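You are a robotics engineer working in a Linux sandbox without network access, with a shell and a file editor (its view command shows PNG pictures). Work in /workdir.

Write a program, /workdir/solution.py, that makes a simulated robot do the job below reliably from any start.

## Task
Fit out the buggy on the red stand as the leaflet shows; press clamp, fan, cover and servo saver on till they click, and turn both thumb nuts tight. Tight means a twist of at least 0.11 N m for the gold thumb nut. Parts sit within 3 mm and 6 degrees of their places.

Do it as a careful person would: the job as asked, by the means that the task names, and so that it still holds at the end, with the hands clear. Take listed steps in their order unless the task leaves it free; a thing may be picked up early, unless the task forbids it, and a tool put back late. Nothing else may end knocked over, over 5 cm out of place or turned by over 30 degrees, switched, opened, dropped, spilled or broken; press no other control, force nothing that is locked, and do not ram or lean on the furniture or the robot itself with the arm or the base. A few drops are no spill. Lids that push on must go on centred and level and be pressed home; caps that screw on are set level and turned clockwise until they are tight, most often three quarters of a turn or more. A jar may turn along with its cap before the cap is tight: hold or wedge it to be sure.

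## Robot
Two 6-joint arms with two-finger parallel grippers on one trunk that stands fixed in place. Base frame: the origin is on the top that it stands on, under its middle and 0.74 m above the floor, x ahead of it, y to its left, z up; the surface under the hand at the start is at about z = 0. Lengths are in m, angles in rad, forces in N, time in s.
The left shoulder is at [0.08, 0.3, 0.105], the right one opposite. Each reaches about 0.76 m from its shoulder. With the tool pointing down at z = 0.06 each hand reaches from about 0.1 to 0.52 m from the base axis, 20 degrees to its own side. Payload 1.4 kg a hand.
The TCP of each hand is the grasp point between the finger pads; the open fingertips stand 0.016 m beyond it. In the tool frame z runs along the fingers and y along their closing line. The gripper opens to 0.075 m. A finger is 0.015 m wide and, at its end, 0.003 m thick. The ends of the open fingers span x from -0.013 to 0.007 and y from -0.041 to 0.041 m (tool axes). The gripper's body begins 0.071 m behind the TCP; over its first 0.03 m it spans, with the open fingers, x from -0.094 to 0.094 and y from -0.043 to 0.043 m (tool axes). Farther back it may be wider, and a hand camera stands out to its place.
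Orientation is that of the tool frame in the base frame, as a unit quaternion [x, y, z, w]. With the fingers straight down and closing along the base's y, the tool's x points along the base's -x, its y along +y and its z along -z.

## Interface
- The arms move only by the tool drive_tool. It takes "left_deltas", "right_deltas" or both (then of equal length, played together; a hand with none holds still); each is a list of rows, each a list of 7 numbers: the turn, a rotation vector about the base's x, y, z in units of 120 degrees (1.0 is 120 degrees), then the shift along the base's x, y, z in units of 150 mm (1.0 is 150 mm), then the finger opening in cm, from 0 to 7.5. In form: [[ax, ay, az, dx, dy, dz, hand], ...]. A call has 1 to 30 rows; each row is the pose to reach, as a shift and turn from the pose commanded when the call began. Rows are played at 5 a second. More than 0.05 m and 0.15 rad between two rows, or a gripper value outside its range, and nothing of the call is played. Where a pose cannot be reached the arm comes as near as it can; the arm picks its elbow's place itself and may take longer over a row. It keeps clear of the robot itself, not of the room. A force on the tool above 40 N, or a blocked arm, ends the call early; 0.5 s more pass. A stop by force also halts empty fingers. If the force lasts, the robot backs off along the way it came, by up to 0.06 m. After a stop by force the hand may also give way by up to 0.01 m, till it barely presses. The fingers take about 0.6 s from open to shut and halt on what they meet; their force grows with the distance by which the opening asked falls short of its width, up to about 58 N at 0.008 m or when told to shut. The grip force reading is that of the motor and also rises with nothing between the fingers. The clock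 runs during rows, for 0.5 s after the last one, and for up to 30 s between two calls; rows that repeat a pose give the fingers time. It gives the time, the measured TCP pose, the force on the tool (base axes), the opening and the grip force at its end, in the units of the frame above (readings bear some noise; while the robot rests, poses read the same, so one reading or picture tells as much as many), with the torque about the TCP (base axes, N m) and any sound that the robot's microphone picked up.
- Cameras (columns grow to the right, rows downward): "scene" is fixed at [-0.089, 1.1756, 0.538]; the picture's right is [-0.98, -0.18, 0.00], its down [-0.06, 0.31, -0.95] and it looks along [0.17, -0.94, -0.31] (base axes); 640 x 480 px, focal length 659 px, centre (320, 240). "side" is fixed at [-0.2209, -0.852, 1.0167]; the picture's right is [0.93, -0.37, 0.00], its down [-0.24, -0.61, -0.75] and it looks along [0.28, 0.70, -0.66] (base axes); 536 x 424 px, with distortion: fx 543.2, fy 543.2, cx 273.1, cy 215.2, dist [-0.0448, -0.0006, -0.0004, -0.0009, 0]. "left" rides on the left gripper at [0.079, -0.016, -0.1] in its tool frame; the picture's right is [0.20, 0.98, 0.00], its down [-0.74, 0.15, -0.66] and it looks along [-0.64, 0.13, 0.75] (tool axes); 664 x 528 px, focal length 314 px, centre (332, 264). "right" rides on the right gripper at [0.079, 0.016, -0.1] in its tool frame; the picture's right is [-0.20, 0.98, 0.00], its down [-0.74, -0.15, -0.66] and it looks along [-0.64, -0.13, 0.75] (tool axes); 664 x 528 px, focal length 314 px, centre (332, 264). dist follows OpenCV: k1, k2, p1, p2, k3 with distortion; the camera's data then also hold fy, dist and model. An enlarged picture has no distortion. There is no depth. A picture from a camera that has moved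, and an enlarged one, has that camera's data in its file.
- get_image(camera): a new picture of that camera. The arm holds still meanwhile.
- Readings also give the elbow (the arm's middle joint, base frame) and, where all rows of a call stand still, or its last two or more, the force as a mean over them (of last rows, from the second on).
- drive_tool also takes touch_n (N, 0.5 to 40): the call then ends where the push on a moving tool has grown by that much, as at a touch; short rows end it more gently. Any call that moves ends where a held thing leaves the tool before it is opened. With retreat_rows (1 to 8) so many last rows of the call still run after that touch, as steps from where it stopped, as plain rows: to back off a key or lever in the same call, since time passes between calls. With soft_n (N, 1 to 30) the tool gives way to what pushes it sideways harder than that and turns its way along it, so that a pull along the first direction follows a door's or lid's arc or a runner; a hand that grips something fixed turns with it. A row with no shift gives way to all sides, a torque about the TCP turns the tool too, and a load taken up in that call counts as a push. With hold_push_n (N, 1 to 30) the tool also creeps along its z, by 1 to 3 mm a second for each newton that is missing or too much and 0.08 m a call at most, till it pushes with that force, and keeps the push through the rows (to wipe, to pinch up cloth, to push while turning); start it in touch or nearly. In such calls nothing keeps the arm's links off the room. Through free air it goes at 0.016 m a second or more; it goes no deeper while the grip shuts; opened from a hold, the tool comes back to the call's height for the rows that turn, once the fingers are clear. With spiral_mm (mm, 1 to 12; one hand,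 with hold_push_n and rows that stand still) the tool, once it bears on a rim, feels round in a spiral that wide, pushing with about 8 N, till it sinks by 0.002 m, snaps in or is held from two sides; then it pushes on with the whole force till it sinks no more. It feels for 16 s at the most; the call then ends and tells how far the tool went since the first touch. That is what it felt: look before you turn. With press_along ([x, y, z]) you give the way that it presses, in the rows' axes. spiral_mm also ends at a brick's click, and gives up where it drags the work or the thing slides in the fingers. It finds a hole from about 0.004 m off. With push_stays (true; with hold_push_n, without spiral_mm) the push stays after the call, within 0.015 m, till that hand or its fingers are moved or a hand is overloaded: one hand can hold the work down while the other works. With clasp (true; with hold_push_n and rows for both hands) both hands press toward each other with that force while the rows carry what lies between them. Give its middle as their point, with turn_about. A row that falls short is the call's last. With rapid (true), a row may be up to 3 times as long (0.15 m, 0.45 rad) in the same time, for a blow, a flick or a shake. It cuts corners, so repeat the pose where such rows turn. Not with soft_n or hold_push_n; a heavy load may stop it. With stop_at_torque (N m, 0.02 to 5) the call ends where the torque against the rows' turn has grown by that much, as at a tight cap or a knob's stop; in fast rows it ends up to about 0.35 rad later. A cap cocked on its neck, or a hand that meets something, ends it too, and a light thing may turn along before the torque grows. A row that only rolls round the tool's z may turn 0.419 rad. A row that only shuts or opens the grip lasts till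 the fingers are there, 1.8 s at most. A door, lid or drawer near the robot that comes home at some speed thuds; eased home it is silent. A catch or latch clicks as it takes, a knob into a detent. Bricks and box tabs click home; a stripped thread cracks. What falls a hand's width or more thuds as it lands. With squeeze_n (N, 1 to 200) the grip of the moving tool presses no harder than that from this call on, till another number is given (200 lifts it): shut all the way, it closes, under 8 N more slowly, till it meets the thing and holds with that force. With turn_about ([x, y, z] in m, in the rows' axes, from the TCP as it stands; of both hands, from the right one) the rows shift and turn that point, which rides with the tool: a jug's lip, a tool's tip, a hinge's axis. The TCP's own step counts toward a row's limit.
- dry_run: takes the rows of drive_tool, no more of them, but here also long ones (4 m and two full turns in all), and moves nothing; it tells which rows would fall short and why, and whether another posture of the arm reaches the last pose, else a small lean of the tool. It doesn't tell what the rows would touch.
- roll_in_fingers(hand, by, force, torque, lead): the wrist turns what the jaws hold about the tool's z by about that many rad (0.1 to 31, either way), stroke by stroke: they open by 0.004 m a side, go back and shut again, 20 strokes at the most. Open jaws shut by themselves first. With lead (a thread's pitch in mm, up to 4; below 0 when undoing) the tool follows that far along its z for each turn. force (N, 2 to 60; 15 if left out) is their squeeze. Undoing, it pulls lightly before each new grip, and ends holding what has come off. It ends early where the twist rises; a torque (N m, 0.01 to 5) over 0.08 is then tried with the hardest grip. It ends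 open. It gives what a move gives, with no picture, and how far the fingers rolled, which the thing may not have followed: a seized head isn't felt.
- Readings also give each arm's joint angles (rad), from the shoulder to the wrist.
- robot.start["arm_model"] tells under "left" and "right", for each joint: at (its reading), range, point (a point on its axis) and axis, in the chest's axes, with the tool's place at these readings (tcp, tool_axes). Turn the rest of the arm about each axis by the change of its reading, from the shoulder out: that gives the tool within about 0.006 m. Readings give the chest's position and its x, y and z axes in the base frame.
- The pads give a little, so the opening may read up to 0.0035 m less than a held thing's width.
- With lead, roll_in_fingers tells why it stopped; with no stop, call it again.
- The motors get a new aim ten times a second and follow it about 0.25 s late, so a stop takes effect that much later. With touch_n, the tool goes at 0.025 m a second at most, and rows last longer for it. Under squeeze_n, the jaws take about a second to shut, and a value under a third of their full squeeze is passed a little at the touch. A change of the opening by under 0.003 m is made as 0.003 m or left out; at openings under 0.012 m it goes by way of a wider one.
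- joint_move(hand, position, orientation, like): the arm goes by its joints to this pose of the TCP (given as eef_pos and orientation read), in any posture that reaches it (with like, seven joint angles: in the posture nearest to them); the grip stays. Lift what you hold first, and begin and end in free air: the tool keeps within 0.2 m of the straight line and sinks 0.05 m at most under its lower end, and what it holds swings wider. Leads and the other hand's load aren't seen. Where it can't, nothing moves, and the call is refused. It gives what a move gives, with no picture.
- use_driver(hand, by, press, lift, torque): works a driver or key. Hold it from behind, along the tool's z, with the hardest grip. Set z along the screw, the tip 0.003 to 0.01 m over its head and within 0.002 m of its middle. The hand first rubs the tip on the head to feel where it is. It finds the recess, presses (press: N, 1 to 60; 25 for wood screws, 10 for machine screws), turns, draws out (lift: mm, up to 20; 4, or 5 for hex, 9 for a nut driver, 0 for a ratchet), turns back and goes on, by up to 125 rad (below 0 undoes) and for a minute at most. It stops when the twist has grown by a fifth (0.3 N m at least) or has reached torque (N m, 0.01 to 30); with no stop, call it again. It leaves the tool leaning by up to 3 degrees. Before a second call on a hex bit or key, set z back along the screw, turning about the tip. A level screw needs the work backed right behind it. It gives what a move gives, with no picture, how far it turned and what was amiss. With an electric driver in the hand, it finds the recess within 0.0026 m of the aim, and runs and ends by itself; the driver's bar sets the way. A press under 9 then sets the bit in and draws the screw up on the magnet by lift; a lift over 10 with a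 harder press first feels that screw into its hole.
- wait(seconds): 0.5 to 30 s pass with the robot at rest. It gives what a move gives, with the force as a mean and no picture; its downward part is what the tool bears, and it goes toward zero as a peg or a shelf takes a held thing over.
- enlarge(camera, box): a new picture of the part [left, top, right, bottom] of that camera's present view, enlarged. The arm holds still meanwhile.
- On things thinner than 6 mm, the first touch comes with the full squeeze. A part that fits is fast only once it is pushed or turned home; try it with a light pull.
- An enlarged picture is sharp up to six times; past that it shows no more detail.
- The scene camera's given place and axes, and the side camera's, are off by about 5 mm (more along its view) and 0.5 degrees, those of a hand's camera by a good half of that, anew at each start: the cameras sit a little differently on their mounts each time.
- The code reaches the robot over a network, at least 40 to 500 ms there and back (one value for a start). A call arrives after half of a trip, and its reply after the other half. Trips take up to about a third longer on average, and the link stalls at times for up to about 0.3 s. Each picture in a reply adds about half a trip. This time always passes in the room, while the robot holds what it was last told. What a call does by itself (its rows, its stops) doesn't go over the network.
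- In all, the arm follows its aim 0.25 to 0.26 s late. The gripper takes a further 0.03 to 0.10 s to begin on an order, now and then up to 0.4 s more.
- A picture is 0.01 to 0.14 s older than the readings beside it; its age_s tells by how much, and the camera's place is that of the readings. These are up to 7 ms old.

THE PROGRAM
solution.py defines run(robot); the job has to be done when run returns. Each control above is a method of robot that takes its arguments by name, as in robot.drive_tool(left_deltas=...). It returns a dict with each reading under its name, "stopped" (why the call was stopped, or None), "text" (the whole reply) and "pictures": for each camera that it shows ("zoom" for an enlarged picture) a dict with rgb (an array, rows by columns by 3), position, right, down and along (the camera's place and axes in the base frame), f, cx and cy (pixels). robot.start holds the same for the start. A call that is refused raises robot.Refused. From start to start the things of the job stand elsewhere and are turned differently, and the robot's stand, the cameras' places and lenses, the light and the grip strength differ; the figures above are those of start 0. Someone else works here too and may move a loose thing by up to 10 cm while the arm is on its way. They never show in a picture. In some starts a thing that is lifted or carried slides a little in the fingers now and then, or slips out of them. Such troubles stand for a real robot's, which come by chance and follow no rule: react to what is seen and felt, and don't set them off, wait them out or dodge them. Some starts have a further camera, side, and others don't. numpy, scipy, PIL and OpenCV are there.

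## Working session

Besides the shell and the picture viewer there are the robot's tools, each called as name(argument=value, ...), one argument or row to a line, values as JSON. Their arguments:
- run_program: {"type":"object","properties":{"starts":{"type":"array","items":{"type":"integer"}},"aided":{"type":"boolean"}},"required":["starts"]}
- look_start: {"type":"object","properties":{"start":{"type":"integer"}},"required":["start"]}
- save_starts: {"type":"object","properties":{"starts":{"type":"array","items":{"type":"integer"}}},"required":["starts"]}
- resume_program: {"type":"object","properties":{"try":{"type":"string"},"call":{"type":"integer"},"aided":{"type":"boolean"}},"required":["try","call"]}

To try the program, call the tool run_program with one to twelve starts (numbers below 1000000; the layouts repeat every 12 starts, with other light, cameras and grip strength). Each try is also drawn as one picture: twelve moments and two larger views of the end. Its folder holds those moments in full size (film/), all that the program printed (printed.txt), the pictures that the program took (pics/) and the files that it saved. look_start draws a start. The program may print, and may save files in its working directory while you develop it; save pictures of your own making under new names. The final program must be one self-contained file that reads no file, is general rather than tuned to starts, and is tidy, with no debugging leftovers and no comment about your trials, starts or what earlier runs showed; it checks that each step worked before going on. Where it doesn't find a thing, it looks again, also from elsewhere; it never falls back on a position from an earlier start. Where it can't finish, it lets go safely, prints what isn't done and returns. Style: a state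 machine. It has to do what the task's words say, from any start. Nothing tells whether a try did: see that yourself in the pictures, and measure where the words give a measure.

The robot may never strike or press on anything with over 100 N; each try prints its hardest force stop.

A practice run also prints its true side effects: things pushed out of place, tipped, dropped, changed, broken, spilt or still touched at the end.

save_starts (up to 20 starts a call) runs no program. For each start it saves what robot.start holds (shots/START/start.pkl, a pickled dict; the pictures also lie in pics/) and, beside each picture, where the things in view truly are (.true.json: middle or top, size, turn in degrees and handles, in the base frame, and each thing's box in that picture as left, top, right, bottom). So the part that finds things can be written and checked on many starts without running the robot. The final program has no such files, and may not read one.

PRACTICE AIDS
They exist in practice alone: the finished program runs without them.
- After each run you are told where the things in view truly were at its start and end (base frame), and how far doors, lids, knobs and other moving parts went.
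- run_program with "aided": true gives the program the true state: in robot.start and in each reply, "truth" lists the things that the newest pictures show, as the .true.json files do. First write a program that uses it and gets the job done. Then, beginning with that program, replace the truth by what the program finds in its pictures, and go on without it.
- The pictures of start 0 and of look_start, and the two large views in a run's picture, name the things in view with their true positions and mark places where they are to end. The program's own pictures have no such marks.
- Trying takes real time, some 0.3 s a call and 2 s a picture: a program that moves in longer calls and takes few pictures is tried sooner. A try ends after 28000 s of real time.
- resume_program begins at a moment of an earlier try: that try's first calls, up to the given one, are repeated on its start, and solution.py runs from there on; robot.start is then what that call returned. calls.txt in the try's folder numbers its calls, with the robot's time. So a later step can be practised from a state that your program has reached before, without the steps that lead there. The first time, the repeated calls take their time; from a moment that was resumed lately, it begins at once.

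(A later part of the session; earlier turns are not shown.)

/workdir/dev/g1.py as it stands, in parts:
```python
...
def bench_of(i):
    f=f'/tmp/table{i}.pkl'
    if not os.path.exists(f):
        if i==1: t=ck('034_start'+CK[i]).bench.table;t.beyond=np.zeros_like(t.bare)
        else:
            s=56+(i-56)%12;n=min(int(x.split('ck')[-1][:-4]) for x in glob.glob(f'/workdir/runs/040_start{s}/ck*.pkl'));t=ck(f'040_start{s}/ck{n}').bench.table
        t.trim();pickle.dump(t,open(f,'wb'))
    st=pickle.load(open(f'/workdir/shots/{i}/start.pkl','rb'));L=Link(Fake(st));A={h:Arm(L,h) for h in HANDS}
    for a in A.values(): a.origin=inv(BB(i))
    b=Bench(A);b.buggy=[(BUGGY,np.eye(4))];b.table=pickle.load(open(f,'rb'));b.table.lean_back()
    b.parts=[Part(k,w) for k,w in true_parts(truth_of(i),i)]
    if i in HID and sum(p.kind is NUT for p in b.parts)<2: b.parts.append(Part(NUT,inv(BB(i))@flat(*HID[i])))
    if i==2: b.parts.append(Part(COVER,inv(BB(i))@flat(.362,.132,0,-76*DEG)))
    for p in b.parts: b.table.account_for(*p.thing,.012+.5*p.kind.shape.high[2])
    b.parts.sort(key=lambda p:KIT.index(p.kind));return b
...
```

```bash
cd /workdir && cat src/s10_finder.py; grep -n "class Bench" -A75 src/s7_grasps.py src/s6_arm.py | cut -d- -f3- | head -120
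```

```text
from s9_handling import *  # DEV
from devtruth import judge  # DEV

# ----------------------------------------------------------------------------------------------------------------------
# The table: how high unknown things may stand on it
# ----------------------------------------------------------------------------------------------------------------------
CELL = 0.008


class Table:
    def __init__(self, base):
        """Till the table is seen, all ahead of the arms' feet counts as piled up, and more so towards the back."""
        grid = np.stack(np.meshgrid(np.arange(-0.16, 0.8, CELL), np.arange(-0.85, 0.9, CELL), 0, indexing='ij'), -1)[:, :, 0]
        ahead = grid[..., 0]
        self.base, self.corner, self.cells = base, grid[0, 0], apply(base, grid)
        self.heights = np.where(ahead > 0.14, np.clip(0.12 + 2.2 * (ahead - 0.47), 0.12, 0.5), 0)
        self.bare, self.beyond = np.zeros((2,) + ahead.shape, bool)
        reach = np.min([norm((grid - arm_base(hand))[..., :2]) for hand in HANDS], 0)
        self.within_reach = self.cells[(ahead > -0.05) & (reach < 0.62)]

    def clutter(self):
        solid = np.where(self.heights < 0.025, ndimage.grey_opening(self.heights, (3, 3)), self.heights)
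        return Relief(self.corner, CELL, solid), self.base

    def lower(self, cells, heights):
        self.heights[cells] = np.minimum(self.heights[cells], heights)
        vars(self).pop('clutter', None)

    def carve(self, record):
        """Nothing stands where the line of sight to bare wood passes."""
        wood = cv2.erode(np.uint8(record.colours & colour_bit('wood') > 0), np.ones((5, 5)))
        _, labels, sizes, _ = cv2.connectedComponentsWithStats(wood)
        wood = (sizes[labels, cv2.CC_STAT_AREA] > 1200) & (labels > 0)
        seen, up = np.float32(apply(inv(record.camera), self.cells)), np.float32(record.camera[2, :3])
        self.bare |= record.pick(wood, record.project(seen), False)
        cells, levels = self.heights > 0, np.arange(0, record.camera[2, 3], CELL, dtype=np.float32)
        free = record.pick(wood, record.project(seen[cells, None] + levels[:, None] * up), False)
        self.lower(cells, np.where(free, levels, np.inf).min(1))

    def trim(self):
        """Nothing stands beyond the table's edges."""
        patches = ndimage.label(self.bare)[0]
        top = patches == np.bincount(patches[self.bare]).argmax()
        ends = [np.nonzero(top.sum(axis) > 5)[0][[0, -1]] for axis in (1, 0)]
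        self.beyond[:] = True
        self.beyond[tuple(slice(first + 2, last - 1) for first, last in ends)] = False
        self.lower(self.beyond, 0)

    def lean_back(self):
        """The wall that seems to stand behind the buggy is the leaflet's easel, which leans back by 30 degrees."""
        deep = ndimage.binary_opening(self.heights > 0.1, np.ones((10, 1)))
        fronts, columns = deep.argmax(0), np.arange(deep.shape[1])
        middle = (np.abs(self.cells[fronts, columns, 1]) < 0.13) & deep.any(0)
        if middle.sum() > 20:
            line = np.polyval(stats.siegelslopes(fronts[middle], columns[middle]), columns)
            runs = ndimage.label(ndimage.binary_closing(deep.any(0) & (fronts > line - 2.5), np.ones(8)))[0]
            depth = (np.arange(len(deep))[:, None] - line) * CELL
            easel = (runs == np.median(runs[middle])) & (runs > 0) & (depth > -2 * CELL)
            self.lower(easel, np.clip(0.02 + 1.8 * depth[easel], 0.015, 0.3))

    def is_off(self, points):
        """Whether points lie beyond the table's edges."""
        index = (apply(inv(self.base), points) - self.corner)[..., :2] / CELL
        return ndimage.map_coordinates(np.uint8(self.beyond), np.moveaxis(index, -1, 0), order=0, mode='nearest') > 0

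    def backdrop(self, record):
        """Marks what shows beyond the table's edges, where no wood can be seen round a part."""
        pixels = np.stack(np.meshgrid(*[np.arange(0, size, 4) + 1.5 for size in record.size]), -1)
        rays = record.rays(pixels) @ record.camera[:3, :3].T
        off = self.is_off(record.camera[:3, 3] + rays * record.camera[2, 3] / np.maximum(-rays[..., 2:], 0.01))
        off = cv2.resize(np.uint8(off), record.size.tolist(), interpolation=cv2.INTER_NEAREST)
        record.colours = record.colours | off * (record.colours > 0) * np.int32(colour_bit('backdrop'))

    def account_for(self, shape, where, margin):
        """A known thing is no clutter."""
        local = apply(inv(where), self.cells + Z * apply(where, shape.middle)[2])
        cells = norm(np.maximum(np.maximum(shape.low - local, local - shape.high), 0)) < margin
        self.bare |= cells
        self.lower(cells, 0)

    def depth_in(self, cells, points):
        """How far some marked cells reach round some points."""
        index = (apply(inv(self.base), points) - self.corner)[:, :2].T / CELL
        return ndimage.map_coordinates(ndimage.distance_transform_edt(ndimage.binary_closing(cells)), index, order=1) * CELL


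# ----------------------------------------------------------------------------------------------------------------------
# Finding the buggy and the parts
# ----------------------------------------------------------------------------------------------------------------------
SMALL_LENS = Lens(LENS[2] / 3, LENS[:2] / 3, np.int32(LENS[:2] / 1.5))
KIT_RANGE, PROOF = 0.46, 0.38


@functools.cache
def buggy_marks():
    """Points of each of the buggy's telling colours that show from above."""
    points, normals, colours = BUGGY.surface(10 * MM)
    eye, random = 10 * Z, np.random.default_rng(0)
    shown = (normals[:, 2] > 0.7) & (BUGGY.cast(eye, unit(points - eye).T)[0] * (norm(points - eye) - 0.001) < 1)
    return {name: np.float32(random.choice(points[shown & (colours == COLOUR_NAMES.index(name))], 30))
            for name in ('blue', 'stand', 'black', 'plate')}


def buggy_guess(record, cells, random):
    """The pose on the table at which a picture shows all the buggy's colours best, after its score."""
    gaps = {name: cv2.distanceTransform(np.uint8(record.colours & colour_bit(name) == 0), cv2.DIST_L2, 3).clip(0, 999)
            for name in buggy_marks()}
    places = np.c_[random.choice(cells, 40000)[:, :2], random.uniform(0, 2 * np.pi, 40000)]
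    for leeway in (0.05, 0.035, 0.02, 0.012, 0.012):
        local, scores = np.float32(inv(record.camera) @ flat(places[:, 0], places[:, 1], 0, places[:, 2])), 1
        for name, marks in buggy_marks().items():
            nearness = np.where(record.colours > 0, np.exp(-(gaps[name] / (leeway * record.f)) ** 2), 0.3)
            scores = scores * record.pick(nearness, record.project(apply(local, marks)), 0.3).mean(1)
        best = places[np.argsort(-scores)[:150]]
        places = (best[:, None] + random.normal(size=(150, 40, 3)) * leeway * np.array([0.25, 0.25, 2.5])).reshape(-1, 3)
    return scores.max(), flat(*best[0, :2], 0, best[0, 2])


def find_buggy(bench):
    """Looks down on one stretch of the table after another; gives an arm that has seen the buggy, and the buggy's pose."""
    stretches = (0.3, 0.15), (0.3, 0.35), (0.3, 0), (0.42, 0.2), (0.2, 0.5)
    for (ahead, aside), arm in itertools.product(stretches, bench.arms.values()):
        target = np.array([ahead, aside * SIDE[arm.hand], 0])
        patch = bench.table.within_reach[norm(bench.table.within_reach - target) < 0.2][::7]
        _, able, q = best_view(bench, [arm], patch, np.ones(len(patch)), [0.34, 0.38], [60, 70, 80], 0.05)
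        if able:
            bench.travel(arm, q, OPEN)
            sight = arm.look()
            record = Record(sight.views[0], sight.camera, bench.screens(sight.camera, sight.views[0], arm, sight.q))
            score, where = buggy_guess(record, bench.table.within_reach, bench.random)
            note('buggy guess', arm.hand, score, where[:2, 3] * 1000, yaw_of(where) / DEG)  # DEV
            if score > 0.14:
                return arm, where
    raise Trouble('the buggy is not to be seen')


def under_buggy(points):
    return (np.abs(points[..., :2]) < BUGGY.high[:2] + 0.02).all(-1)


@functools.cache
def patterns(kind, fallen):
    """One pattern for each way that a part can lie. Unless it has fallen it is upright; only the clamp may also be on its end."""
    rests = kind.rests if fallen else kind.rests[:1 + (kind is CLAMP)]
    return [Pattern(kind.shape, rest, kind.turns) for k, rest in enumerate(rests)
            if not ((rest @ kind.alike)[:, 2, :3] @ rests[:k, 2, :3].T > 0.99).any()]


def clearness(camera, lens, screened, points):
    """How well points show in a picture, from 0 to 1."""
    seen = apply(inv(camera), points)
    steepness = (camera[2, 3] - points[:, 2]) / norm(seen)
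    return (1 - lens.pick(screened, lens.project(seen), 1)) * np.clip(2.4 - 4 * norm(seen), 0, 1) * (0.6 + 0.4 * steepness)


def best_view(bench, arms, points, worth, distances, elevations, margin=0.03):
    """The arm and the posture from which the most of some points show, and the worth of those that do."""
    targets, choices = bench.random.choice(points, 200, p=worth / worth.sum()), [(0, 0, None, None)]
    for arm in arms:
        for q in free_views(bench, arm, targets, distances, elevations, margin, 60):
            camera = arm.tool(q) @ arm.mount
            gain = worth @ clearness(camera, SMALL_LENS, bench.screens(camera, SMALL_LENS, arm, q), points)
            choices.append((gain / (4 + joint_span(q - arm.q)), gain, arm, q))
    return max(choices, key=lambda choice: choice[0])[1:]


class Finder:
    """Looks over the table for the parts that are not accounted for."""

    def __init__(self, bench):
        self.bench, cells = bench, bench.table.within_reach
        self.cells = cells[(norm(cells) < KIT_RANGE) & (BUGGY.distance(cells.T) > 0.005)]
        self.fallen = set()
        self.forget()

    def patterns(self, kind):
        return patterns(kind, kind in self.fallen)

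    def forget(self, near=None):
        """Begins anew, as things have moved; they are looked for first near a given point."""
        self.records, self.inspected, self.looks = [], [], np.zeros(len(self.cells))
        self.interest = np.ones(len(self.cells))
        if near is not None:
            self.interest = 0.3 + 8 * np.exp(-(norm(self.cells - near * (1, 1, 0)) / 0.12) ** 2)

    def missing(self):
        return [kind for kind in KIT if sum(part.kind is kind for part in self.bench.parts) < len(kind.seats)]

    def record(self, sight, view):
        screened = self.bench.screens(sight.camera, view, sight.arm, sight.q)
        record = Record(view, sight.camera, cv2.dilate(screened, np.ones((5, 5))))
        self.bench.table.backdrop(record)
        return record

    def trim(self):
        self.bench.table.trim()
        self.bench.table.lean_back()
        on_table = ~self.bench.table.is_off(self.cells)
        self.cells, self.looks, self.interest = self.cells[on_table], self.looks[on_table], self.interest[on_table]
        for record in self.records:
            self.bench.table.backdrop(record)

    def keep(self, sight):
        record = self.record(sight, sight.views[0])
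        self.records.append(record)
        self.looks += clearness(record.camera, record, np.uint8(record.colours == 0), self.cells + Z * 0.006)
        self.bench.table.carve(record)

    def visit(self, arm, q, detail=None):
        self.bench.travel(arm, q, OPEN)
        sight = arm.look([None] if detail is None else [None, zoom_on(arm, detail)])
        fit_buggy(self.bench, sight)
        self.keep(sight)
        return sight

    def explore(self, least, enough=1.8):
        """Takes the view that shows the most of what has been seen the least; tells whether there was one worth taking."""
        worth = self.interest * np.maximum(1 - self.looks / enough, 0) ** 2
        worth *= np.where(under_buggy(self.cells), 5, 1)
        if not worth.any():
            return False
        gain, arm, q = best_view(self.bench, self.bench.arms.values(), self.cells[worth > 0] + Z * 0.006, worth[worth > 0],
                                 [0.2, 0.26, 0.33, 0.42], [15, 22, 30, 45, 60, 75, 88])
        note('explore', gain, worth.sum())  # DEV
        if gain > least:
            self.visit(arm, q)
        return gain > least

    def has_room(self, kind, where):
        """Whether a part could lie there, for all that is known."""
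        things, middle = self.bench.fixtures() + [part.thing for part in self.bench.parts], apply(where, kind.shape.middle)
        return (distance_to(things, apply(where, skin(kind)[::3])).min() > -0.004
                and all(norm((part.middle - middle) * (1, 1, 0.5)) > 0.014 for part in self.bench.parts))

    def guesses(self):
        """Where the missing parts seem to lie, the clearest first: score, kind and pose."""
        taken = [part.thing for part in self.bench.parts] + self.bench.fixtures()
        cells = self.cells[distance_to(taken, self.cells + Z * 0.004) > 0.003]
        found = [(score, kind, where) for kind in self.missing() for pattern in self.patterns(kind)
                 for score, where in pattern.best(pattern.likely(cells, self.records), self.records, 5)]
        return sorted(found, key=lambda guess: -guess[0])

    def follow_up(self, least, tries, proof):
        """Has a close look at each guess that is clear enough, unless that spot has had its tries."""
        before = list(self.inspected)
        for score, kind, where in self.guesses():
            middle = apply(where, kind.shape.middle)
            had, fresh = [sum(norm(middle - spot) < 0.015 for spot in spots) for spots in (before, self.inspected[len(before):])]
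            if score > least and kind in self.missing() and had < tries and not fresh and self.has_room(kind, where):
                self.inspected.append(middle)
                note('guess', kind.name, score, middle[:2] * 1000)  # DEV
                self.inspect(kind, where, proof)

    def inspect(self, kind, where, proof=PROOF):
        """Looks closely at a spot where a part may lie, and adds what lies there to the bench if that is clear enough.

        Less than the full proof will do only under the buggy, where a part never shows as a whole.
        """
        points = apply(where, skin(kind))[::5]
        distances = np.array([0.15, 0.19, 0.24]) + kind.shape.radius / 2
        _, arm, q = best_view(self.bench, self.bench.arms.values(), points, np.ones(len(points)), distances, [15, 25, 35, 50, 65])
        if arm:
            score, part = self.identify(self.visit(arm, q, corners_round(kind, where, 0.025)), Part(kind, where))
            note('identified', score, part and part.kind.name)  # DEV
            if part and score > (proof if under_buggy(part.middle) else PROOF):
                self.bench.parts.append(part)
                self.bench.table.account_for(*part.thing, 0.012 + 0.5 * part.kind.shape.high[2])

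    def identify(self, sight, guess):
        """The missing part that a close view shows best near a guess, after its score."""
        records = [self.record(sight, sight.views[-1])]
        fallen = guess.kind in self.fallen
        near = self.cells[norm(self.cells - guess.middle * (1, 1, 0)) < 0.012 + guess.kind.shape.radius / 6 + 0.02 * fallen]
        found = sorted([(score, kind, where) for kind in self.missing() for pattern in self.patterns(kind)
                        for score, where in pattern.best(near, records, 1) if self.has_room(kind, where)], key=lambda f: -f[0])
        found = [f for f in found[:14 if fallen else 6] if f[0] > max(0.2, 0.7 * found[0][0])]
        pattern = max(self.patterns(guess.kind), key=lambda pattern: pattern.rest[2, :3] @ guess.where[2, :3])
        place = np.r_[guess.middle[:2], yaw_of(guess.where @ inv(pattern.rest))]
        best = 0, None
        for score, kind, where in found + [(pattern.scores(place[None], records)[0], guess.kind, guess.where)]:
            part = Part(kind, where)
            if np.sqrt(score) > best[0]:
                fit = fit_part(self.bench, sight, part, [0.004, 0.004, 0.001, 0.006, 0.006, 0.15], 0.015)
                part.where = resting(kind, sight.camera @ fit.where)
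                judge(part, score, fit)  # DEV
                proof = np.sqrt(score) * fit.score * min(1, fit.points / 60) * (0.92 if fallen and where[2, 2] < 0.9 else 1)
                best = max(best, (proof, part), key=lambda choice: choice[0])
        return best
src/s7_grasps.py:29:class Bench:
    """The arms and all things round them, in the frame that the buggy has at first."""

    def __init__(self, arms):
        self.arms, self.parts, self.buggy, self.table = arms, [], None, None
        self.random = np.random.default_rng(0)

    def fixtures(self):
        feet = [(ARM_FOOT, arm.base @ pose(p=arm_base(hand) * (1, 1, 0))) for hand, arm in self.arms.items()]
        return [(BUGGY, self.buggy)] * (self.buggy is not None) + [(MAST, self.arms['left'].base), *feet]

    def shift_buggy(self, where):
        """Takes the buggy, with what has been fitted to it, to be elsewhere."""
        shift, self.buggy = where @ inv(self.buggy), where
        for part in self.parts:
            if part.seat is not None:
                part.where, part.seat = shift @ part.where, shift @ part.seat

    def things(self, without=None):
        return self.fixtures() + [self.table.clutter] + [part.thing for part in self.parts if part is not without]

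    def screens(self, camera, lens, arm=None, q=None):
        """The pixels of a picture that known things take up. A hand's camera is given with its arm and that arm's posture."""
        things = [(shape, inv(camera) @ where) for shape, where in self.fixtures() + [part.thing for part in self.parts]]
        spheres = [arm_spheres(other.hand, other.frames(other.q), OPEN) for other in self.arms.values() if other is not arm]
        if arm:
            spheres.append(arm_spheres(arm.hand, arm.frames(q), 0)[:2])
            things.append((hand_shape(round(arm.gap / MM)), inv(arm.mount)))
        return lens.cover(things, placed(inv(camera), np.vstack(sum(spheres, []))))

    def other(self, arm):
        return next(other for other in self.arms.values() if other is not arm)

    def space(self, arm, gap=0.0):
        other = self.other(arm)
        spheres = np.vstack(arm_spheres(other.hand, other.frames(other.q), OPEN))
        load = apply(arm.held, skin(arm.load.kind)) if arm.load else None
        return Space(arm, self.things(arm.load), spheres, max(gap, arm.gap), load)

    def park(self, arm):
        if joint_span(arm.q - PARKED[arm.hand]) > 0.04:
            self.move(arm, PARKED[arm.hand])

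    def travel(self, arm, q, gap=None):
        """Moves an arm to a posture, once the other one is out of the way."""
        self.park(self.other(arm))
        self.move(arm, q, gap)

    def move(self, arm, q, gap=None):
        space = self.space(arm, gap or 0.0)
        way = arm.load and space.careful_route(arm.q, q, functools.partial(self.carrying_risks, arm)) or space.route(arm.q, q)
        if way is None:
            raise Trouble(f'the {arm.hand} arm has no free way')
        arm.sag = np.zeros(6)
        arm.follow([posture for corner in way[1:-1] for posture in (corner, corner)] + [q], gap)
        if joint_span(arm.q - q) > 0.012:
            note('off after travel', (arm.q - q) * 1000)  # DEV
            arm.relax()
            arm.follow([q])

    def carrying_risks(self, arm, q):
        """How bad it would be in these postures if the load fell, from high up or not on the open table, or if it swung."""
        tools, points = arm.tool(q), corners_round(arm.load.kind, arm.held, 0)
        middles, ends = apply(tools @ arm.held, arm.load.kind.shape.middle), points[norm(points - TIP) > 0.05]
        below = middles * (1, 1, 0)
        risks = middles[:, 2].clip(0.05) / 0.05 + np.minimum(openness_costs(self, below, arm.load), 4) + edge_costs(self, below)
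        if len(ends):
            swung = apply(tools, np.vstack(apply(SWINGS, ends)))
            risks += 500 * (0.02 - distance_to(self.things(arm.load), swung, 0.02).min(-1).clip(0))
        return risks

    def planned_space(self, arm, without):
        """The room that an arm will have once the other one is parked."""
        other = self.other(arm)
        spheres = np.vstack(arm_spheres(other.hand, other.frames(PARKED[other.hand]), OPEN))
        return Space(arm, self.things(without), spheres, OPEN)
```

```bash
cd /workdir && cat src/s3_models.py | sed -n 1,150p
```

```text
from s2_shapes import *  # DEV

# ----------------------------------------------------------------------------------------------------------------------
# The buggy on its stand, in the buggy's frame: the origin lies on the table midway between the axles, y points to the
# nose and z up
# ----------------------------------------------------------------------------------------------------------------------
DECK = 43.0


def buggy_shape():
    deck = [
        *tray('black', -36, 0, 48.2, 136.2, (DECK, 50), 2), *tray('black', 32, -17, 35.2, 35.2, (DECK, 47.5), 2),
        *tray('black', 32, 31, 37.2, 25.2, (DECK, 47.5), 2), *tray('black', 32, 76, 41.2, 21.2, (DECK, 51.6), 2),
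        block('blue', (6.2, 53.6), (-85.8, -50.2), (DECK, 44.5)), block('blue', (-0.9, 0.7), (-79.7, -56.3), (DECK, 53.5)),
        block('black', (63.5, 65.8), (-43.5, 87.6), (DECK, 48)), block('black', (-65.9, -63.5), 175.2, (DECK, 48)),
    ]
    for s in (-1, 1):
        deck += [
            disc('blue', 2, 8.2, DECK, 66.5, (-36, 80 * s), 16), disc('white', 2, 5, 66.5, 78, (-36, 80 * s), 16),
            block('blue', (16.3, 43.8), (-68 + 18.6 * s, -68 + 21.8 * s), (DECK, 59.4)),
            block('blue', (55.6, 58.2), (-68 + 8.4 * s, -68 + 20.6 * s), (DECK, 69.4)),
            block('blue', (32 + 22.8 * s, 32 + 27.7 * s), (70.3, 81.7), (DECK, 67.6)),
        ]
    nose = [(a * x, y) for x, y in ((40, 98), (32.2, 118), (20, 149.6)) for a in (-1, 1)]
    body = [
        prism('plate', [(a * x, b * y) for x, y in ((65.8, 89.7), (40, 98)) for a in (-1, 1) for b in (-1, 1)], 2, 40, DECK),
        *mirrored([prism('plate', nose, 2, 40, DECK)], 1),
        block('stand', 139.6, 175, (32, 40)), *mirrored([block('stand', (66, 71), 90, (40, 48.1))]),
        block('black', 41, (113.8, 149), (DECK, 70.2)), block('black', 43.4, (-113.4, -147), (DECK, 76)),
        block('black', 24.8, (-113.4, -95), (DECK, 78.7)), block('black', 71, (147, 167.4), (40.5, 50.5)),
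        disc('white', 0, 55.3, 66, 70.3, (-101, 62.5)),
    ]
    side = [disc('black', 0, 70.4, 74.4, 99, (y, 62)) for y in (-130, 130)] + [disc('black', 2, 6, DECK, 61.6, (22, 104), 12)]
    side += [prism('blue', [(0, z), (16.7, z), (37.9, 106.2), (35.3, 111.6), (0, 101.1)], 1, y, y + 3)
             for y, z in ((131.7, 70.2), (-125.4, 76))]
    side += mirrored([prism('black', [(20, 113.2), (20, 146.8), (64.5, 140), (64.5, 120)], 2, DECK, 47.5),
                      block('black', (64.5, 74), (123.8, 136.2), (DECK, 72.5))], 1)
    rods = [rod('any', (36, y, 106), (55, y, 50), 17) for y in (141, -134)] + [rod('any', (22, 104, 55), (72, 118, 55), 3)]
    rods += [rod('any', (20, y, z), (72, y, z), 4) for y in (130, -130) for z in (58, 70)]
    rods = mirrored(rods) + [rod('any', (13, -101, 63), (66, -101, 63), 4), rod('any', (-22, 104, 55), (22, 104, 55), 4)]
    foot = [block('any', 112, 140, (0, 6)), disc('any', 2, 54, 6, 32, sides=16)]
    return Shape(deck + body + mirrored(side), rods + foot)


BUGGY = buggy_shape()


# ----------------------------------------------------------------------------------------------------------------------
# The kit. A part's frame has the buggy's axes once the part is seated, and its origin in the underside.
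# ----------------------------------------------------------------------------------------------------------------------
class Kind:
    """A sort of part.

    seats: where its origin belongs. base: the kind that it sits on. turns: how often it looks the same in a full turn.
    grips: for each way to pinch it, the heading of the closing line, the width and the spots where the fingertips may end.
    pinches: more such ways, which serve only to move it about on the table. With no heading, the line runs along its z.
    entry: how far above its seat it comes level with anything that may stop it.
    rim: how far above its seat it rests where it has missed its tray, stud or cradle.
    corner: the corner of its underside, where it goes into a tray; negative where it goes over one, 0 where it is round.
    button: where it is pressed till it clicks. weight: in N.
    sides: which of its directions may point down when it has fallen over.
    drop: how far above its seat it is let go, where the fingers have no room further down.
    """

    def __init__(self, name, shape, seats, grips, rim, entry=None, turns=1, corner=None, button=None, base=None,
                 sides=(), weight=0.2, drop=0, pinches=()):
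        self.name, self.shape, self.turns, self.base, self.weight = name, shape, turns, base, weight
        self.seats = [pose(p=np.array(seat) * MM) for seat in seats]
        self.rests = np.array([np.eye(4)] + [lying_on(shape, unit(np.array(side))) for side in sides])
        self.grips, self.pinches = [[(heading, width * MM, np.array(places) * MM) for heading, width, places in ways]
                                    for ways in (grips, pinches)]
        self.rim, self.entry, self.drop = rim * MM, (entry or rim) * MM, drop * MM
        self.button, self.corner = [None if v is None else np.array(v) * MM for v in (button, corner)]
        self.alike = flat(0, 0, 0, np.arange(turns) * 2 * np.pi / turns)


def lying_on(shape, side):
    r = turn(unit(np.cross(Z, side) + 1e-9 * X) * np.arccos(-side[2]))
    return pose(r, np.r_[-r[:2] @ shape.middle, -(np.vstack(shape.solids[:shape.exact]) @ r[2]).min()])


def spots(xs, ys, zs):
    return list(itertools.product(xs, ys, zs))


def motor_kind():
    axis = (0, 18)
    solids = [chamfered('silver', 0, 35.8, -24.1, 25.8, 1.2, axis), chamfered('black', 0, 33.1, -27.2, -23, 1.1, axis),
              disc('silver', 0, 11.5, 25.8, 28.5, axis, 16), disc('gold', 0, 12, 31.2, 36.8, axis, 16)]
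    shape = Shape(solids, [disc('any', 0, 3, 28.5, 31.2, axis, 8)])
    return Kind('motor', shape, [(29, -68, 44.5)], [(90, 36, spots((0, -10, 10, -19, 20), [0], [13]))], 9, 23,
                weight=1.6, drop=2.5, sides=[-X])


def clamp_kind():
    angles = np.linspace(0, np.pi / 2, 6)
    half = [prism('red', [(r * np.cos(a), 3 + r * np.sin(a)) for r in (18.4, 21.9) for a in pair], 0, -12.9, 12.9)
            for pair in zip(angles, angles[1:])] + [block('red', 25.8, (18.4, 21.9), (0, 3))]
    fins = [block('red', 25.8, (y - 0.8, y + 0.8), (4 + np.sqrt(18.4 ** 2 - y ** 2), 33.7)) for y in range(-15, 16, 5)]
    grips = [(0, 25.8, spots([0], [0], [25])), (90, 43.8, spots((0, -5, 5), [0], (3.5, 6.5)))]
    return Kind('clamp', Shape(mirrored(half, 1) + fins), [(30, -68, 59.5)], grips, 3, 21, 2, button=(0, 0, 33.7),
                sides=[-X, X, Z, Y + 0.21 * Z, -Y + 0.21 * Z], pinches=[(None, 33.7, [(0, 16.5, 16.85)])])


def controller_kind():
    grooves = [block('groove', 29, (k * 3.66 - 1.21, k * 3.66 + 1.21), (19, 19.7)) for k in range(-3, 4)]
    solids = [rounded('black', 34, 34, (0, 11.8), 0.6), block('orange', 34, 34, (11.8, 19.65)), *grooves,
              *tray('orange', 0, 0, 29, 29, (19.65, 22.85), 1.8)]
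    grips = [(0, 34, spots([0], (0, -11, 11), (9, 5))), (90, 34, spots((0, -11, 11), [0], (9, 5)))]
    return Kind('speed controller', Shape(solids, looks=0.991), [(32, -17, DECK)], grips, 4, turns=2, corner=(17, 17),
                weight=0.5, sides=[Z, X, -X, Y, -Y])


def fan_kind():
    shape = Shape([rounded('black', 28, 28, (0, 11.1), 1), disc('white', 2, 9.2, 10.8, 11.15, sides=20)], looks=0.985)
    grips = [(0, 28, spots([0], (0, -9, 9), [6]))]
    return Kind('fan', shape, [(32, -17, DECK + 19.7)], grips, 3.2, turns=4, corner=(14, 14), button=(0, 0, 11),
                base='speed controller', sides=[Z, Y, -Y])


def receiver_kind():
    shape = Shape([rounded('purple', 36, 24, (0, 16), 0.9), block('white', (-16.1, 5), 20.2, (15.5, 16.1)),
                   block('black', (7.5, 15.5), 19, (15.5, 16.1))], looks=0.992)
    grips = [(0, 36, spots([0], (0, -7, 7), (7, 5))), (90, 24, spots((0, -12, 12), [0], (7, 5)))]
    return Kind('receiver', shape, [(32, 31, DECK)], grips, 4, corner=(18, 12), sides=[Z, X, -X, Y, -Y])


def cover_kind():
    grips = [(0, 45.6, spots([0], (0, -11, 11), [7])), (90, 33.6, spots((0, -16, 16), [0], [7]))]
    shape = Shape([rounded('clear', 45.4, 33.4, (0, 19), 1.2)])
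    return Kind('cover', shape, [(32, 31, DECK)], grips, 7.5, 16, 2, (-21, -15), (0, 0, 19), sides=[Z, X, -X, Y, -Y])


def servo_kind():
    solids = [rounded('black', 39.9, 19.8, (0, 34.1), 1.1), block('band', 40, 19.9, (9.5, 21.2)),
              block('black', 54, 17.8, (26.5, 28.1)), block('white', (0, 18.2), 16.3, (34, 34.2)),
              disc('black', 2, 13.2, 34.1, 37.8, (-10.1, 0), 20), disc('gold', 2, 5.7, 37.8, 41, (-10.1, 0), 16)]
    grips = [(90, 20, spots((0, -11, 11), [0], (18, 12)))]
    return Kind('servo', Shape(solids, looks=0.993), [(32, 76, DECK)], grips, 8.6, 25, corner=(20, 10), weight=0.5,
                pinches=[(90, 20, spots((-18, 18), [0], (18, 27))), (0, 54, spots([0], (0, -6, 6), [23]))],
                sides=[Y, -Y, X - 0.28 * Z, -X - 0.28 * Z, Z + 0.27 * X])


def saver_kind():
    arm = prism('white', [(-5.2, 0), (5.2, 0), (3.1, 23.9), (-3.1, 23.9)], 2, 7.9, 11)
    bore = disc('silver', 2, 6, -0.02, 1, sides=16)
    shape = Shape([disc('white', 2, 15, 0, 11, sides=24), arm, bore], [disc('any', 2, 5, 11, 17, (0, 20.5), 10)])
    grips = [(heading, 15, spots([0], [0], (3, 5))) for heading in (0, -20, 20)]
    pinches = [(heading, 15, spots([0], [0], [4])) for heading in (-38, 38)] + [(0, 7.5, spots([0], [17], [5]))]
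    pinches += [(90 - 10 * s, 31.6, [(x * s, 8.4 + 0.18 * x, z)]) for s in (-1, 1) for x, z in ((3.6, 8), (0.5, 9.8))]
```

```bash
cd /workdir && sed -i 's/b.buggy=\[(BUGGY,np.eye(4))\]/b.buggy=np.eye(4)/' dev/g1.py && sed -n 150,192p src/s3_models.py && grep -n "^def \|^class " src/s7_grasps.py && sed -n '/^class Sweep/,$p' src/s7_grasps.py
```

```text
    pinches += [(90 - 10 * s, 31.6, [(x * s, 8.4 + 0.18 * x, z)]) for s in (-1, 1) for x, z in ((3.6, 8), (0.5, 9.8))]
    return Kind('servo saver', shape, [(22, 76, DECK + 38)], grips, 3.5, button=(0, 0, 11), base='servo', pinches=pinches,
                sides=[X + 0.18 * Y, -X + 0.18 * Y, Z])


def pack_kind():
    section = [(s * (11.7 + 12 * np.cos(a)), 12 + 12 * np.sin(a)) for a in np.linspace(-1, 1, 9) * np.pi / 2 for s in (1, -1)]
    shape = Shape([prism('black', section, 1, -66.3, 66.3), block('label', 31, (-47.3, 36.3), (23.5, 24.1)),
                   block('white', 24.9, (-1.5, 33.8), (23.5, 24.15))])
    grips = [(0, 47, spots([0], (0, -12, 12, -24, 24), [9]))]
    return Kind('pack', shape, [(-36, 0, DECK)], grips, 7, corner=(0, 67.5), weight=3,
                pinches=[(0, 47, spots([0], (-36, 36, -47, 47, -58, 58), [9]))])


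def strap_kind():
    shape = Shape([block('blue', 20, 178, (0, 2.4)), block('blue', 11.4, 43.3, (2.4, 13.1))],
                  [block('blue', 2.5, 126, (2.4, 4))] + [disc('any', 2, 8, 0, 2.45, (0, y), 12) for y in (-80, 80)])
    return Kind('strap', shape, [(-36, 0, 67)], [(0, 11.5, spots([0], (0, -13, 13), [6]))], 11, turns=2)


def nut_kind():
    rough = [disc('any', 2, 6, 11.6, 12.05, sides=12), disc('any', 2, 12, 0, 1.8, sides=12)]
    shape = Shape([disc('gold', 2, 20, 1.8, 12, sides=24)], rough, 0.992)
    return Kind('thumb nut', shape, [(-36, -80, 70), (-36, 80, 70)], [(0, 20, spots([0], [0], (4, 6)))], 8, turns=24, drop=4.5,
                sides=[Z, Y, -Y])


MOTOR, CLAMP, CONTROLLER, FAN, RECEIVER, COVER, SERVO, SAVER, PACK, STRAP, NUT = KIT = (
    motor_kind(), clamp_kind(), controller_kind(), fan_kind(), receiver_kind(), cover_kind(), servo_kind(), saver_kind(),
    pack_kind(), strap_kind(), nut_kind())

# ----------------------------------------------------------------------------------------------------------------------
# The robot's own shape
# ----------------------------------------------------------------------------------------------------------------------
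MAST = Shape([], [disc('any', 2, 104, 0, 40), disc('any', 2, 76, 40, 75), rod('any', (0, 0, 50), (-172, 0, 555), 44)])
ARM_FOOT = Shape([], [block('any', 74, 202, (0, 40)), disc('any', 2, 76, 0, 130)])
KEEP_OUT = [(Shape([], [block('any', 78, 204, (0, 65)), disc('any', 2, 76, 0, 130)]), flat(*arm_base(hand)[:2]))
            for hand in HANDS]
KEEP_OUT.append((Shape([], [disc('any', 2, 102, 0, 56), disc('any', 2, 72, 56, 93), rod('any', (0, 0, 50), (-172, 0, 555), 64)]),
                 np.eye(4)))
SHOULDER = np.array([[13, 0, 0, 54]]) * MM
FINGERTIP = 0.016
FINGER_SECTIONS = ((16, -5, 6, 0, 3.1), (-10.6, -29.9, 6.3, 1.3, 7.7), (-53.4, -64.8, 6.8, 3.3, 25.2), (-60, -90, 6.9, 3.6, 25.2))
11:class Part:
29:class Bench:
107:def corners_round(kind, where, pad=0.012):
112:def skin(kind):
119:def fine_skin(kind):
123:def pinch_poses(kind, heading, place, tilts):
131:def bites(kind, tools, width):
139:def grasps(kind):
157:def shortage(room, enough):
162:def lean_costs(tools):
167:def table_costs(hand, tools):
175:def failure_costs(arm, tools):
181:def hold_costs(space, tools, widths, seated=False):
204:def along(offsets, spacing=0.004):
210:def ways_out(tool, loaded):
225:def onward_room(space, tool, heading):
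232:def way_out(space, tool, gap, load=None, part=None):
259:class Hold:
277:def rough_costs(space, kind, places, seated=False):
284:def cheapest(rough, exact, tries=8):
294:class Options:
320:def turning_arc(space, seat):
336:def openness_costs(bench, points, without):
345:def edge_costs(bench, points):
350:def table_grid(step):
355:def free_places(bench, part, away):
372:def reach_costs(arm, tools):
380:def resting(kind, where):
387:def release_poses(part, places, grasp):
399:def best_holds(part, options, count=4):
409:def turnovers(part):
416:def staged_move(bench, part, firsts, goals, away=()):
447:def direct_move(pick, goal):
455:def first_holds(part, picks):
459:def next_move(bench, part, picks, goals, away=()):
475:def plight(bench, part, points):
481:def handiness(bench, part, places):
494:def strokes(bench, part, tried):
535:class Sweep:
547:class Sweeps(Options):
582:def rake_move(bench, part, tried, strap, picks):
class Sweep:
    """A grasp of the strap for one stroke, with the loaded hand's way to its start."""

    def __init__(self, space, index, where, shift, cost, pushed):
        self.arm, self.index, self.where, self.shift, self.pushed = space.arm, index, where, shift, pushed
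        self.grasp, self.width = grasps(STRAP)[0][index], grasps(STRAP)[1][index]
        self.tool, things = where @ self.grasp, space.things
        space.things = things + [pushed.thing]
        way_cost, self.loaded_way = way_out(space, self.tool, self.width, apply(inv(self.grasp), skin(STRAP)))
        self.cost, space.things = cost + way_cost, things


class Sweeps(Options):
    """An arm's grasps of the strap for pushing a part."""

    def __init__(self, space, pushed, choices):
        space.things, space.gap = [thing for thing in space.things if thing[1] is not pushed.where], 0.012
        self.space, self.kind, self.pushed, self.holds = space, STRAP, pushed, {}
        self.choices = [(start @ variant, shift, cost) for start, shift, cost in choices for variant in STRAP.alike]
        starts, shifts, costs = map(np.array, zip(*self.choices))
        tools, _, grasp_costs, _ = grasps(STRAP)
        usable = np.rint(np.arccos(np.clip(-tools[:, 2, 2], -1, 1)) / (6 * DEG)) % 2 == 0
        self.table = costs[:, None] + np.where(usable, 0.3 * (grasp_costs + lean_costs(tools)), np.inf)
        worst = np.zeros_like(self.table)
        for share in (0, 1, 0.5, 0.25, 0.75):
            for cells in np.array_split(np.argwhere(np.isfinite(self.table + worst)), 10):
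                row, column = cells.T
                poses = shifted(starts[row], share * shifts[row]) @ tools[column]
                worst[row, column] = np.maximum(worst[row, column], self.hardships(poses) if len(row) else 0)
        self.table += worst
        self.costs = self.table.min(0)

    def hardships(self, tools):
        q, margin = self.space.arm.solve(tools)
        costs = shortage(margin - 0.03, 0.12) + failure_costs(self.space.arm, tools)
        fingers = finger_cloud(0.012, FINGER_POINTS[::6])
        for room in (lambda use: distance_to(self.space.things + [self.pushed.thing], apply(tools[use], fingers), 0.02).min(-1),
                     lambda use: self.space.body(q[use])):
            use = np.isfinite(costs)
            if use.any():
                costs[use] += shortage(room(use) - 0.003, 0.01)
        return costs

    def work_out(self, index, row):
        return Sweep(self.space, index, *self.choices[row][:2], self.table[row, index], self.pushed)


def rake_move(bench, part, tried, strap, picks):
    """The cost of pushing a part, and the holds for the next move with the strap on the way to that, if there are any."""
    choices = strokes(bench, part, tried)
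    for some in filter(None, (choices[:60], choices[60:200], choices[200:])):
        sweeps = [Sweeps(bench.planned_space(pick.space.arm, strap), part, some) for pick in picks]
        cost, move = next_move(bench, strap, picks, sweeps, [part.middle])
        if move:
            return cost, move
    return np.inf, None
```

```bash
cd /workdir && sed -n '/^class View/,/^class Record/p' src/s4_vision.py
```

```text
class View(Lens):
    """One picture, freed of distortion."""

    def __init__(self, picture):
        rgb = np.asarray(picture['rgb'], np.uint8)
        super().__init__(picture['f'], (picture['cx'], picture['cy']), rgb.shape[1::-1])
        if picture.get('dist') is not None:
            given, plain = [np.array([[self.f, 0, self.centre[0]], [0, fy, self.centre[1]], [0, 0, 1]])
                            for fy in (picture.get('fy', self.f), self.f)]
            rgb = cv2.undistort(rgb, given, np.array(picture['dist'], float), None, plain)
        self.rgb = cv2.GaussianBlur(np.float32(rgb), (0, 0), 0.8)

    def sample(self, pixels):
        grid = np.float32(pixels).reshape(len(pixels), -1, 2)
        values = cv2.remap(self.rgb, grid, None, cv2.INTER_LINEAR, borderMode=cv2.BORDER_REPLICATE)
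        return values.reshape(pixels.shape[:-1] + (3,))


TONES = {  # spans of warmth (as a share of the wood's), of tint (away from green) and of log brightness over the wood's
    'wood': ((0.75, 1.25), (-0.06, 0.06), (-0.3, 0.25)), 'plate': ((-1, 0.4), (-0.1, 0.08), (-0.5, 9)),
    'black': ((-0.7, 1.5), (-0.1, 0.15), (-9, -0.25)), 'white': ((-0.4, 0.45), (-0.07, 0.07), (0.15, 9)),
    'silver': ((-0.4, 0.7), (-0.07, 0.07), (-0.2, 9)), 'clear': ((-0.1, 0.68), (-0.05, 0.05), (-0.05, 0.5)),
    'gold': ((1.35, 99), (-0.3, -0.03), (-9, 9)), 'orange': ((2.2, 99), (-0.03, 0.42), (-9, 9)),
    'groove': ((2.2, 99), (-0.03, 0.6), (-9, 9)), 'red': ((1.5, 99), (0.35, 9), (-9, 9)),
    'band': ((1.5, 99), (0.25, 0.7), (-9, 9)), 'label': ((0.6, 99), (0.08, 0.65), (-0.5, 9)),
    'stand': ((1, 99), (0.2, 9), (-9, 9)), 'purple': ((-9, 0.3), (0.15, 9), (-9, 9)),
    'blue': ((-99, -0.7), (-9, 0.1), (-9, 9)), 'any': ((-99, 99), (-9, 9), (-9, 9)),
}
WOOD_WARMTH = 0.45
COMPASS = np.float32(rot(2, np.arange(16) * np.pi / 8)[:, :2, 0])


def colour_bit(name):
    return 1 << COLOUR_NAMES.index(name)




class Record(Lens):
```

```bash
cd /workdir && sed -n '/^class Part/,/^class Bench/p;/^def plight/,/^class Sweep/p' src/s7_grasps.py; sed -n '/^class Fit/,/^def best_shift/p' src/s4_vision.py; sed -n '/^class Sight/,/^class Arm/p' src/s6_arm.py; cat dev/pl.py; cat dev/m.py
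```

```text
class Part:
    def __init__(self, kind, where):
        self.kind, self.where, self.seat, self.detours = kind, where, None, 0

    @property
    def thing(self):
        return self.kind.shape, self.where

    @property
    def middle(self):
        return apply(self.where, self.kind.shape.middle)

    @property
    def rests(self):
        """The ways in which it may be laid down: none of them farther from upright than it is."""
        return self.kind.rests[self.kind.rests[:, 2, 2] > min(self.where[2, 2] - 0.15, 0.9)]


class Bench:
def plight(bench, part, points):
    """How bad it is for a part to lie at these points: how far they are from the open table, and how open that is."""
    grid = table_grid(0.015)
    return (openness_costs(bench, grid, part) + 60 * norm(points[:, None] - grid)).min(1)


def handiness(bench, part, places):
    """A quick guess at the cost of the best grasp of a part at each of some places."""
    tools, widths, costs, _ = grasps(part.kind)
    some = np.nonzero(costs < 1.2)[0][::3] if len(costs) < 200 else np.nonzero(costs < 0.2)[0][::2]
    places, best = places[:, None] @ part.kind.alike[::max(1, part.kind.turns // 8)], np.inf
    for arm in bench.arms.values():
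        space = bench.planned_space(arm, part)
        space.outline = FINGER_POINTS[::6]
        best = np.minimum(best, [(hold_costs(space, place[:, None] @ tools[some], widths[some])[0] + costs[some]).min()
                                 for place in places])
    return best


def strokes(bench, part, tried):
    """Poses of the strap at the start of a push, its shifts, and the costs; the best first. None ends at a tried point."""
    obstacles = [thing for thing in bench.things(part) if thing[0] is not STRAP.shape]
    points, middle, rake = apply(part.where, skin(part.kind)), part.middle * (1, 1, 0), skin(STRAP)[::3]
    low = points[points[:, 2] < points[:, 2].min() + 0.012] - middle
    headings, lengths = np.arange(24) * 15 * DEG, np.array([0.025, 0.045, 0.07, 0.1, 0.135, 0.175])
    ends = middle + rot(2, headings)[:, None, :, 0] * lengths[:, None]
    plights = plight(bench, part, np.vstack([middle, *ends]))
    plights[1:][norm(ends[..., None, :2] - np.reshape(tried, (-1, 3))[:, :2]).min(-1, initial=1).ravel() < 0.018] = np.inf
    squeeze, found = min(0.003, distance_to(obstacles, points, 0.02).min()) - 0.0012, []
    for heading, end_costs in zip(headings, plights[1:].reshape(24, -1)):
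        way, local = rot(2, heading) @ X, low @ rot(2, heading)
        steps = np.arange(0.005, lengths[-1] + 0.011, 0.005)
        free = np.minimum.accumulate(distance_to(obstacles, points[::2] + steps[:, None, None] * way, 0.02).min(1))
        rolls = 4 * (way @ part.where[:3, 1]) ** 2 if part.kind is MOTOR else 0
        for yaw, at, way_cost in RAKE_EDGES:
            start = flat(0, 0, RAKE_HEIGHTS[0], yaw) @ flat(-at[0], -at[1])
            span = apply(start, STRAP.shape.corners)[:, 1]
            faced = local[(local[:, 1] > span.min() - 0.002) & (local[:, 1] < span.max() + 0.002)]
            rear = faced[:, 0].min()
            touch = faced[faced[:, 0] < rear + 0.004, 1]
            askew = max(touch.min(), -touch.max(), 0) / 0.015
            start = flat(*middle[:2], 0, heading) @ shifted(start, X * (rear - RAKE_GAP))
            swept = apply(start, rake) + np.r_[0, steps][::2, None, None] * way
            rises = np.subtract(RAKE_HEIGHTS, RAKE_HEIGHTS[0])
            rooms = np.minimum.accumulate([distance_to(obstacles, swept + Z * rise, 0.02).min(1) for rise in rises], 1)
            room_costs = shortage(rooms - 0.001, 0.007) + rises[:, None] * 200
            for length, end_cost in zip(lengths, end_costs):
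                k = int(length / 0.005)
                level = room_costs[:, k // 2 + 1].argmin()
                cost = (0.7 * end_cost + rolls + (way_cost + askew ** 2) * (0.5 + 10 * length) + 3 * length
                        + room_costs[level, k // 2 + 1] + 0.3 * shortage(free[k] + 0.002, 0.008))
                if end_cost < plights[0] + 1 and free[k] > squeeze and np.isfinite(cost):
                    found.append((shifted(start, Z * rises[level]), way * length, cost, end_cost < plights[0] - 0.7))
    shifts = list({tuple(shift) for _, shift, *_ in found})
    after = dict(zip(shifts, handiness(bench, part, pose(p=shifts) @ part.where))) if found else {}
    found = [(start, shift + unit(shift) * RAKE_GAP, cost + min(after[tuple(shift)], 12))
             for start, shift, cost, gains in found if gains or after[tuple(shift)] < WORST_HOLD]
    return sorted(found, key=lambda stroke: stroke[2])


class Sweep:
class Fit:
    """The pose of a shape in a camera that best explains the edges in some pictures, given a guess and its spread."""

    def __init__(self, views, shape, guess, spread, others=(), reaches=(10, 5, 3), start=None, shaded=False):
        prior = np.diag(1 / np.square(spread)) if np.ndim(spread) == 1 else np.linalg.inv(spread)
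        self.where = guess if start is None else start
        self.information, self.score, self.points, self.matches = np.zeros((6, 6)), 0.0, 0, []
        finest = max(v.f for v in views)
        for reach in reaches:
            found = []
            for view in views:
                outline = Outline(view, shape, self.where, others)
                if len(outline.points):
                    span = max(3.0, reach * view.f / finest)
                    step = max(1.0, span / 14)
                    found.append((outline, span, *outline.candidates(int(span / step) + 1, step, shaded)))
            if not found:
                self.score = 0.0
                return
            for narrow in (0.6, 0.4, 0.25, 0.2):
                self.refine(found, narrow, guess, prior)

    def refine(self, found, narrow, guess, prior):
        information, pull, self.matches, good, total = np.zeros((6, 6)), np.zeros(6), [], 0.0, 0.0
        for outline, span, strength, offset in found:
            width = max(0.8, narrow * span)
            miss = offset - outline.offsets(self.where)[:, None]
            value = strength ** 2 * np.exp(-0.5 * (miss / width) ** 2)
            best = value.argmax(1)[:, None]
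            weight, miss = np.take_along_axis(value, best, 1)[:, 0], np.take_along_axis(miss, best, 1)[:, 0]
            slopes = outline.slopes(self.where)
            share = weight * min(1.0, outline.spacing / 12) / (1.2 * width) ** 2
            information += slopes.T @ (slopes * share[:, None])
            pull += slopes.T @ (share * miss)
            counts = np.where(outline.plain, 0.2, 1.0) * outline.spacing / outline.view.f
            good += (counts * np.minimum(1, weight / 0.25)).sum()
            total += counts.sum()
            self.matches.append((outline, miss, weight))
        step = np.linalg.solve(information + prior, pull - prior @ step_of(inv(guess) @ self.where))
        self.where = self.where @ nudge(step)
        self.information, self.score = information, good / total
        self.points = sum(len(outline.points) for outline, *_ in found)


def best_shift(view, shape, where, others=(), reach=40):
class Sight:
    """Pictures taken from one posture, and where the camera then stood."""

    def __init__(self, arm, views, q):
        self.arm, self.views, self.q, self.gap = arm, views, q, arm.gap
        self.camera = arm.tool(q) @ arm.mount

    @property
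    def tool(self):
        return self.camera @ inv(self.arm.mount)

    @property
    def hand(self):
        return hand_shape(round(self.gap / MM)), inv(self.arm.mount)

    def seen(self, things):
        """(shape, pose) pairs as the camera has them, and the hand."""
        return [(shape, inv(self.camera) @ where) for shape, where in things] + [self.hand]


class Arm:
import glob,sys
R=glob.glob(f'/workdir/runs/{sys.argv[1]}')[0];a,b=map(float,sys.argv[2:4])
calls=[l.split() for l in open(R+'/calls.txt')]
pc=[c for c in calls if c[-1] in('get_image','enlarge')]
fs=sorted((f for f in glob.glob(R+'/pics/*.png') if not f.split('/')[-1].startswith('000')),key=lambda f:int(f.split('/')[-1].split('_')[0]))
for c,f in zip(pc,fs):
    if a<float(c[1])<b: print(c[0],c[1],f.split('/')[-1][:-4],end='; ')
print()
import sys,glob,cv2
sys.path.insert(0,'/workdir/dev')
from mont import mont
n=int(sys.argv[1]);fs=sys.argv[2:];ims=[]
for f in fs:
    im=cv2.imread(f);cv2.putText(im,f.split('/')[-1][:24],(5,22),0,.7,(0,255,255),2);ims.append(im)
mont(ims,'/workdir/pics/a.png',n,min(664,1920//n))
```

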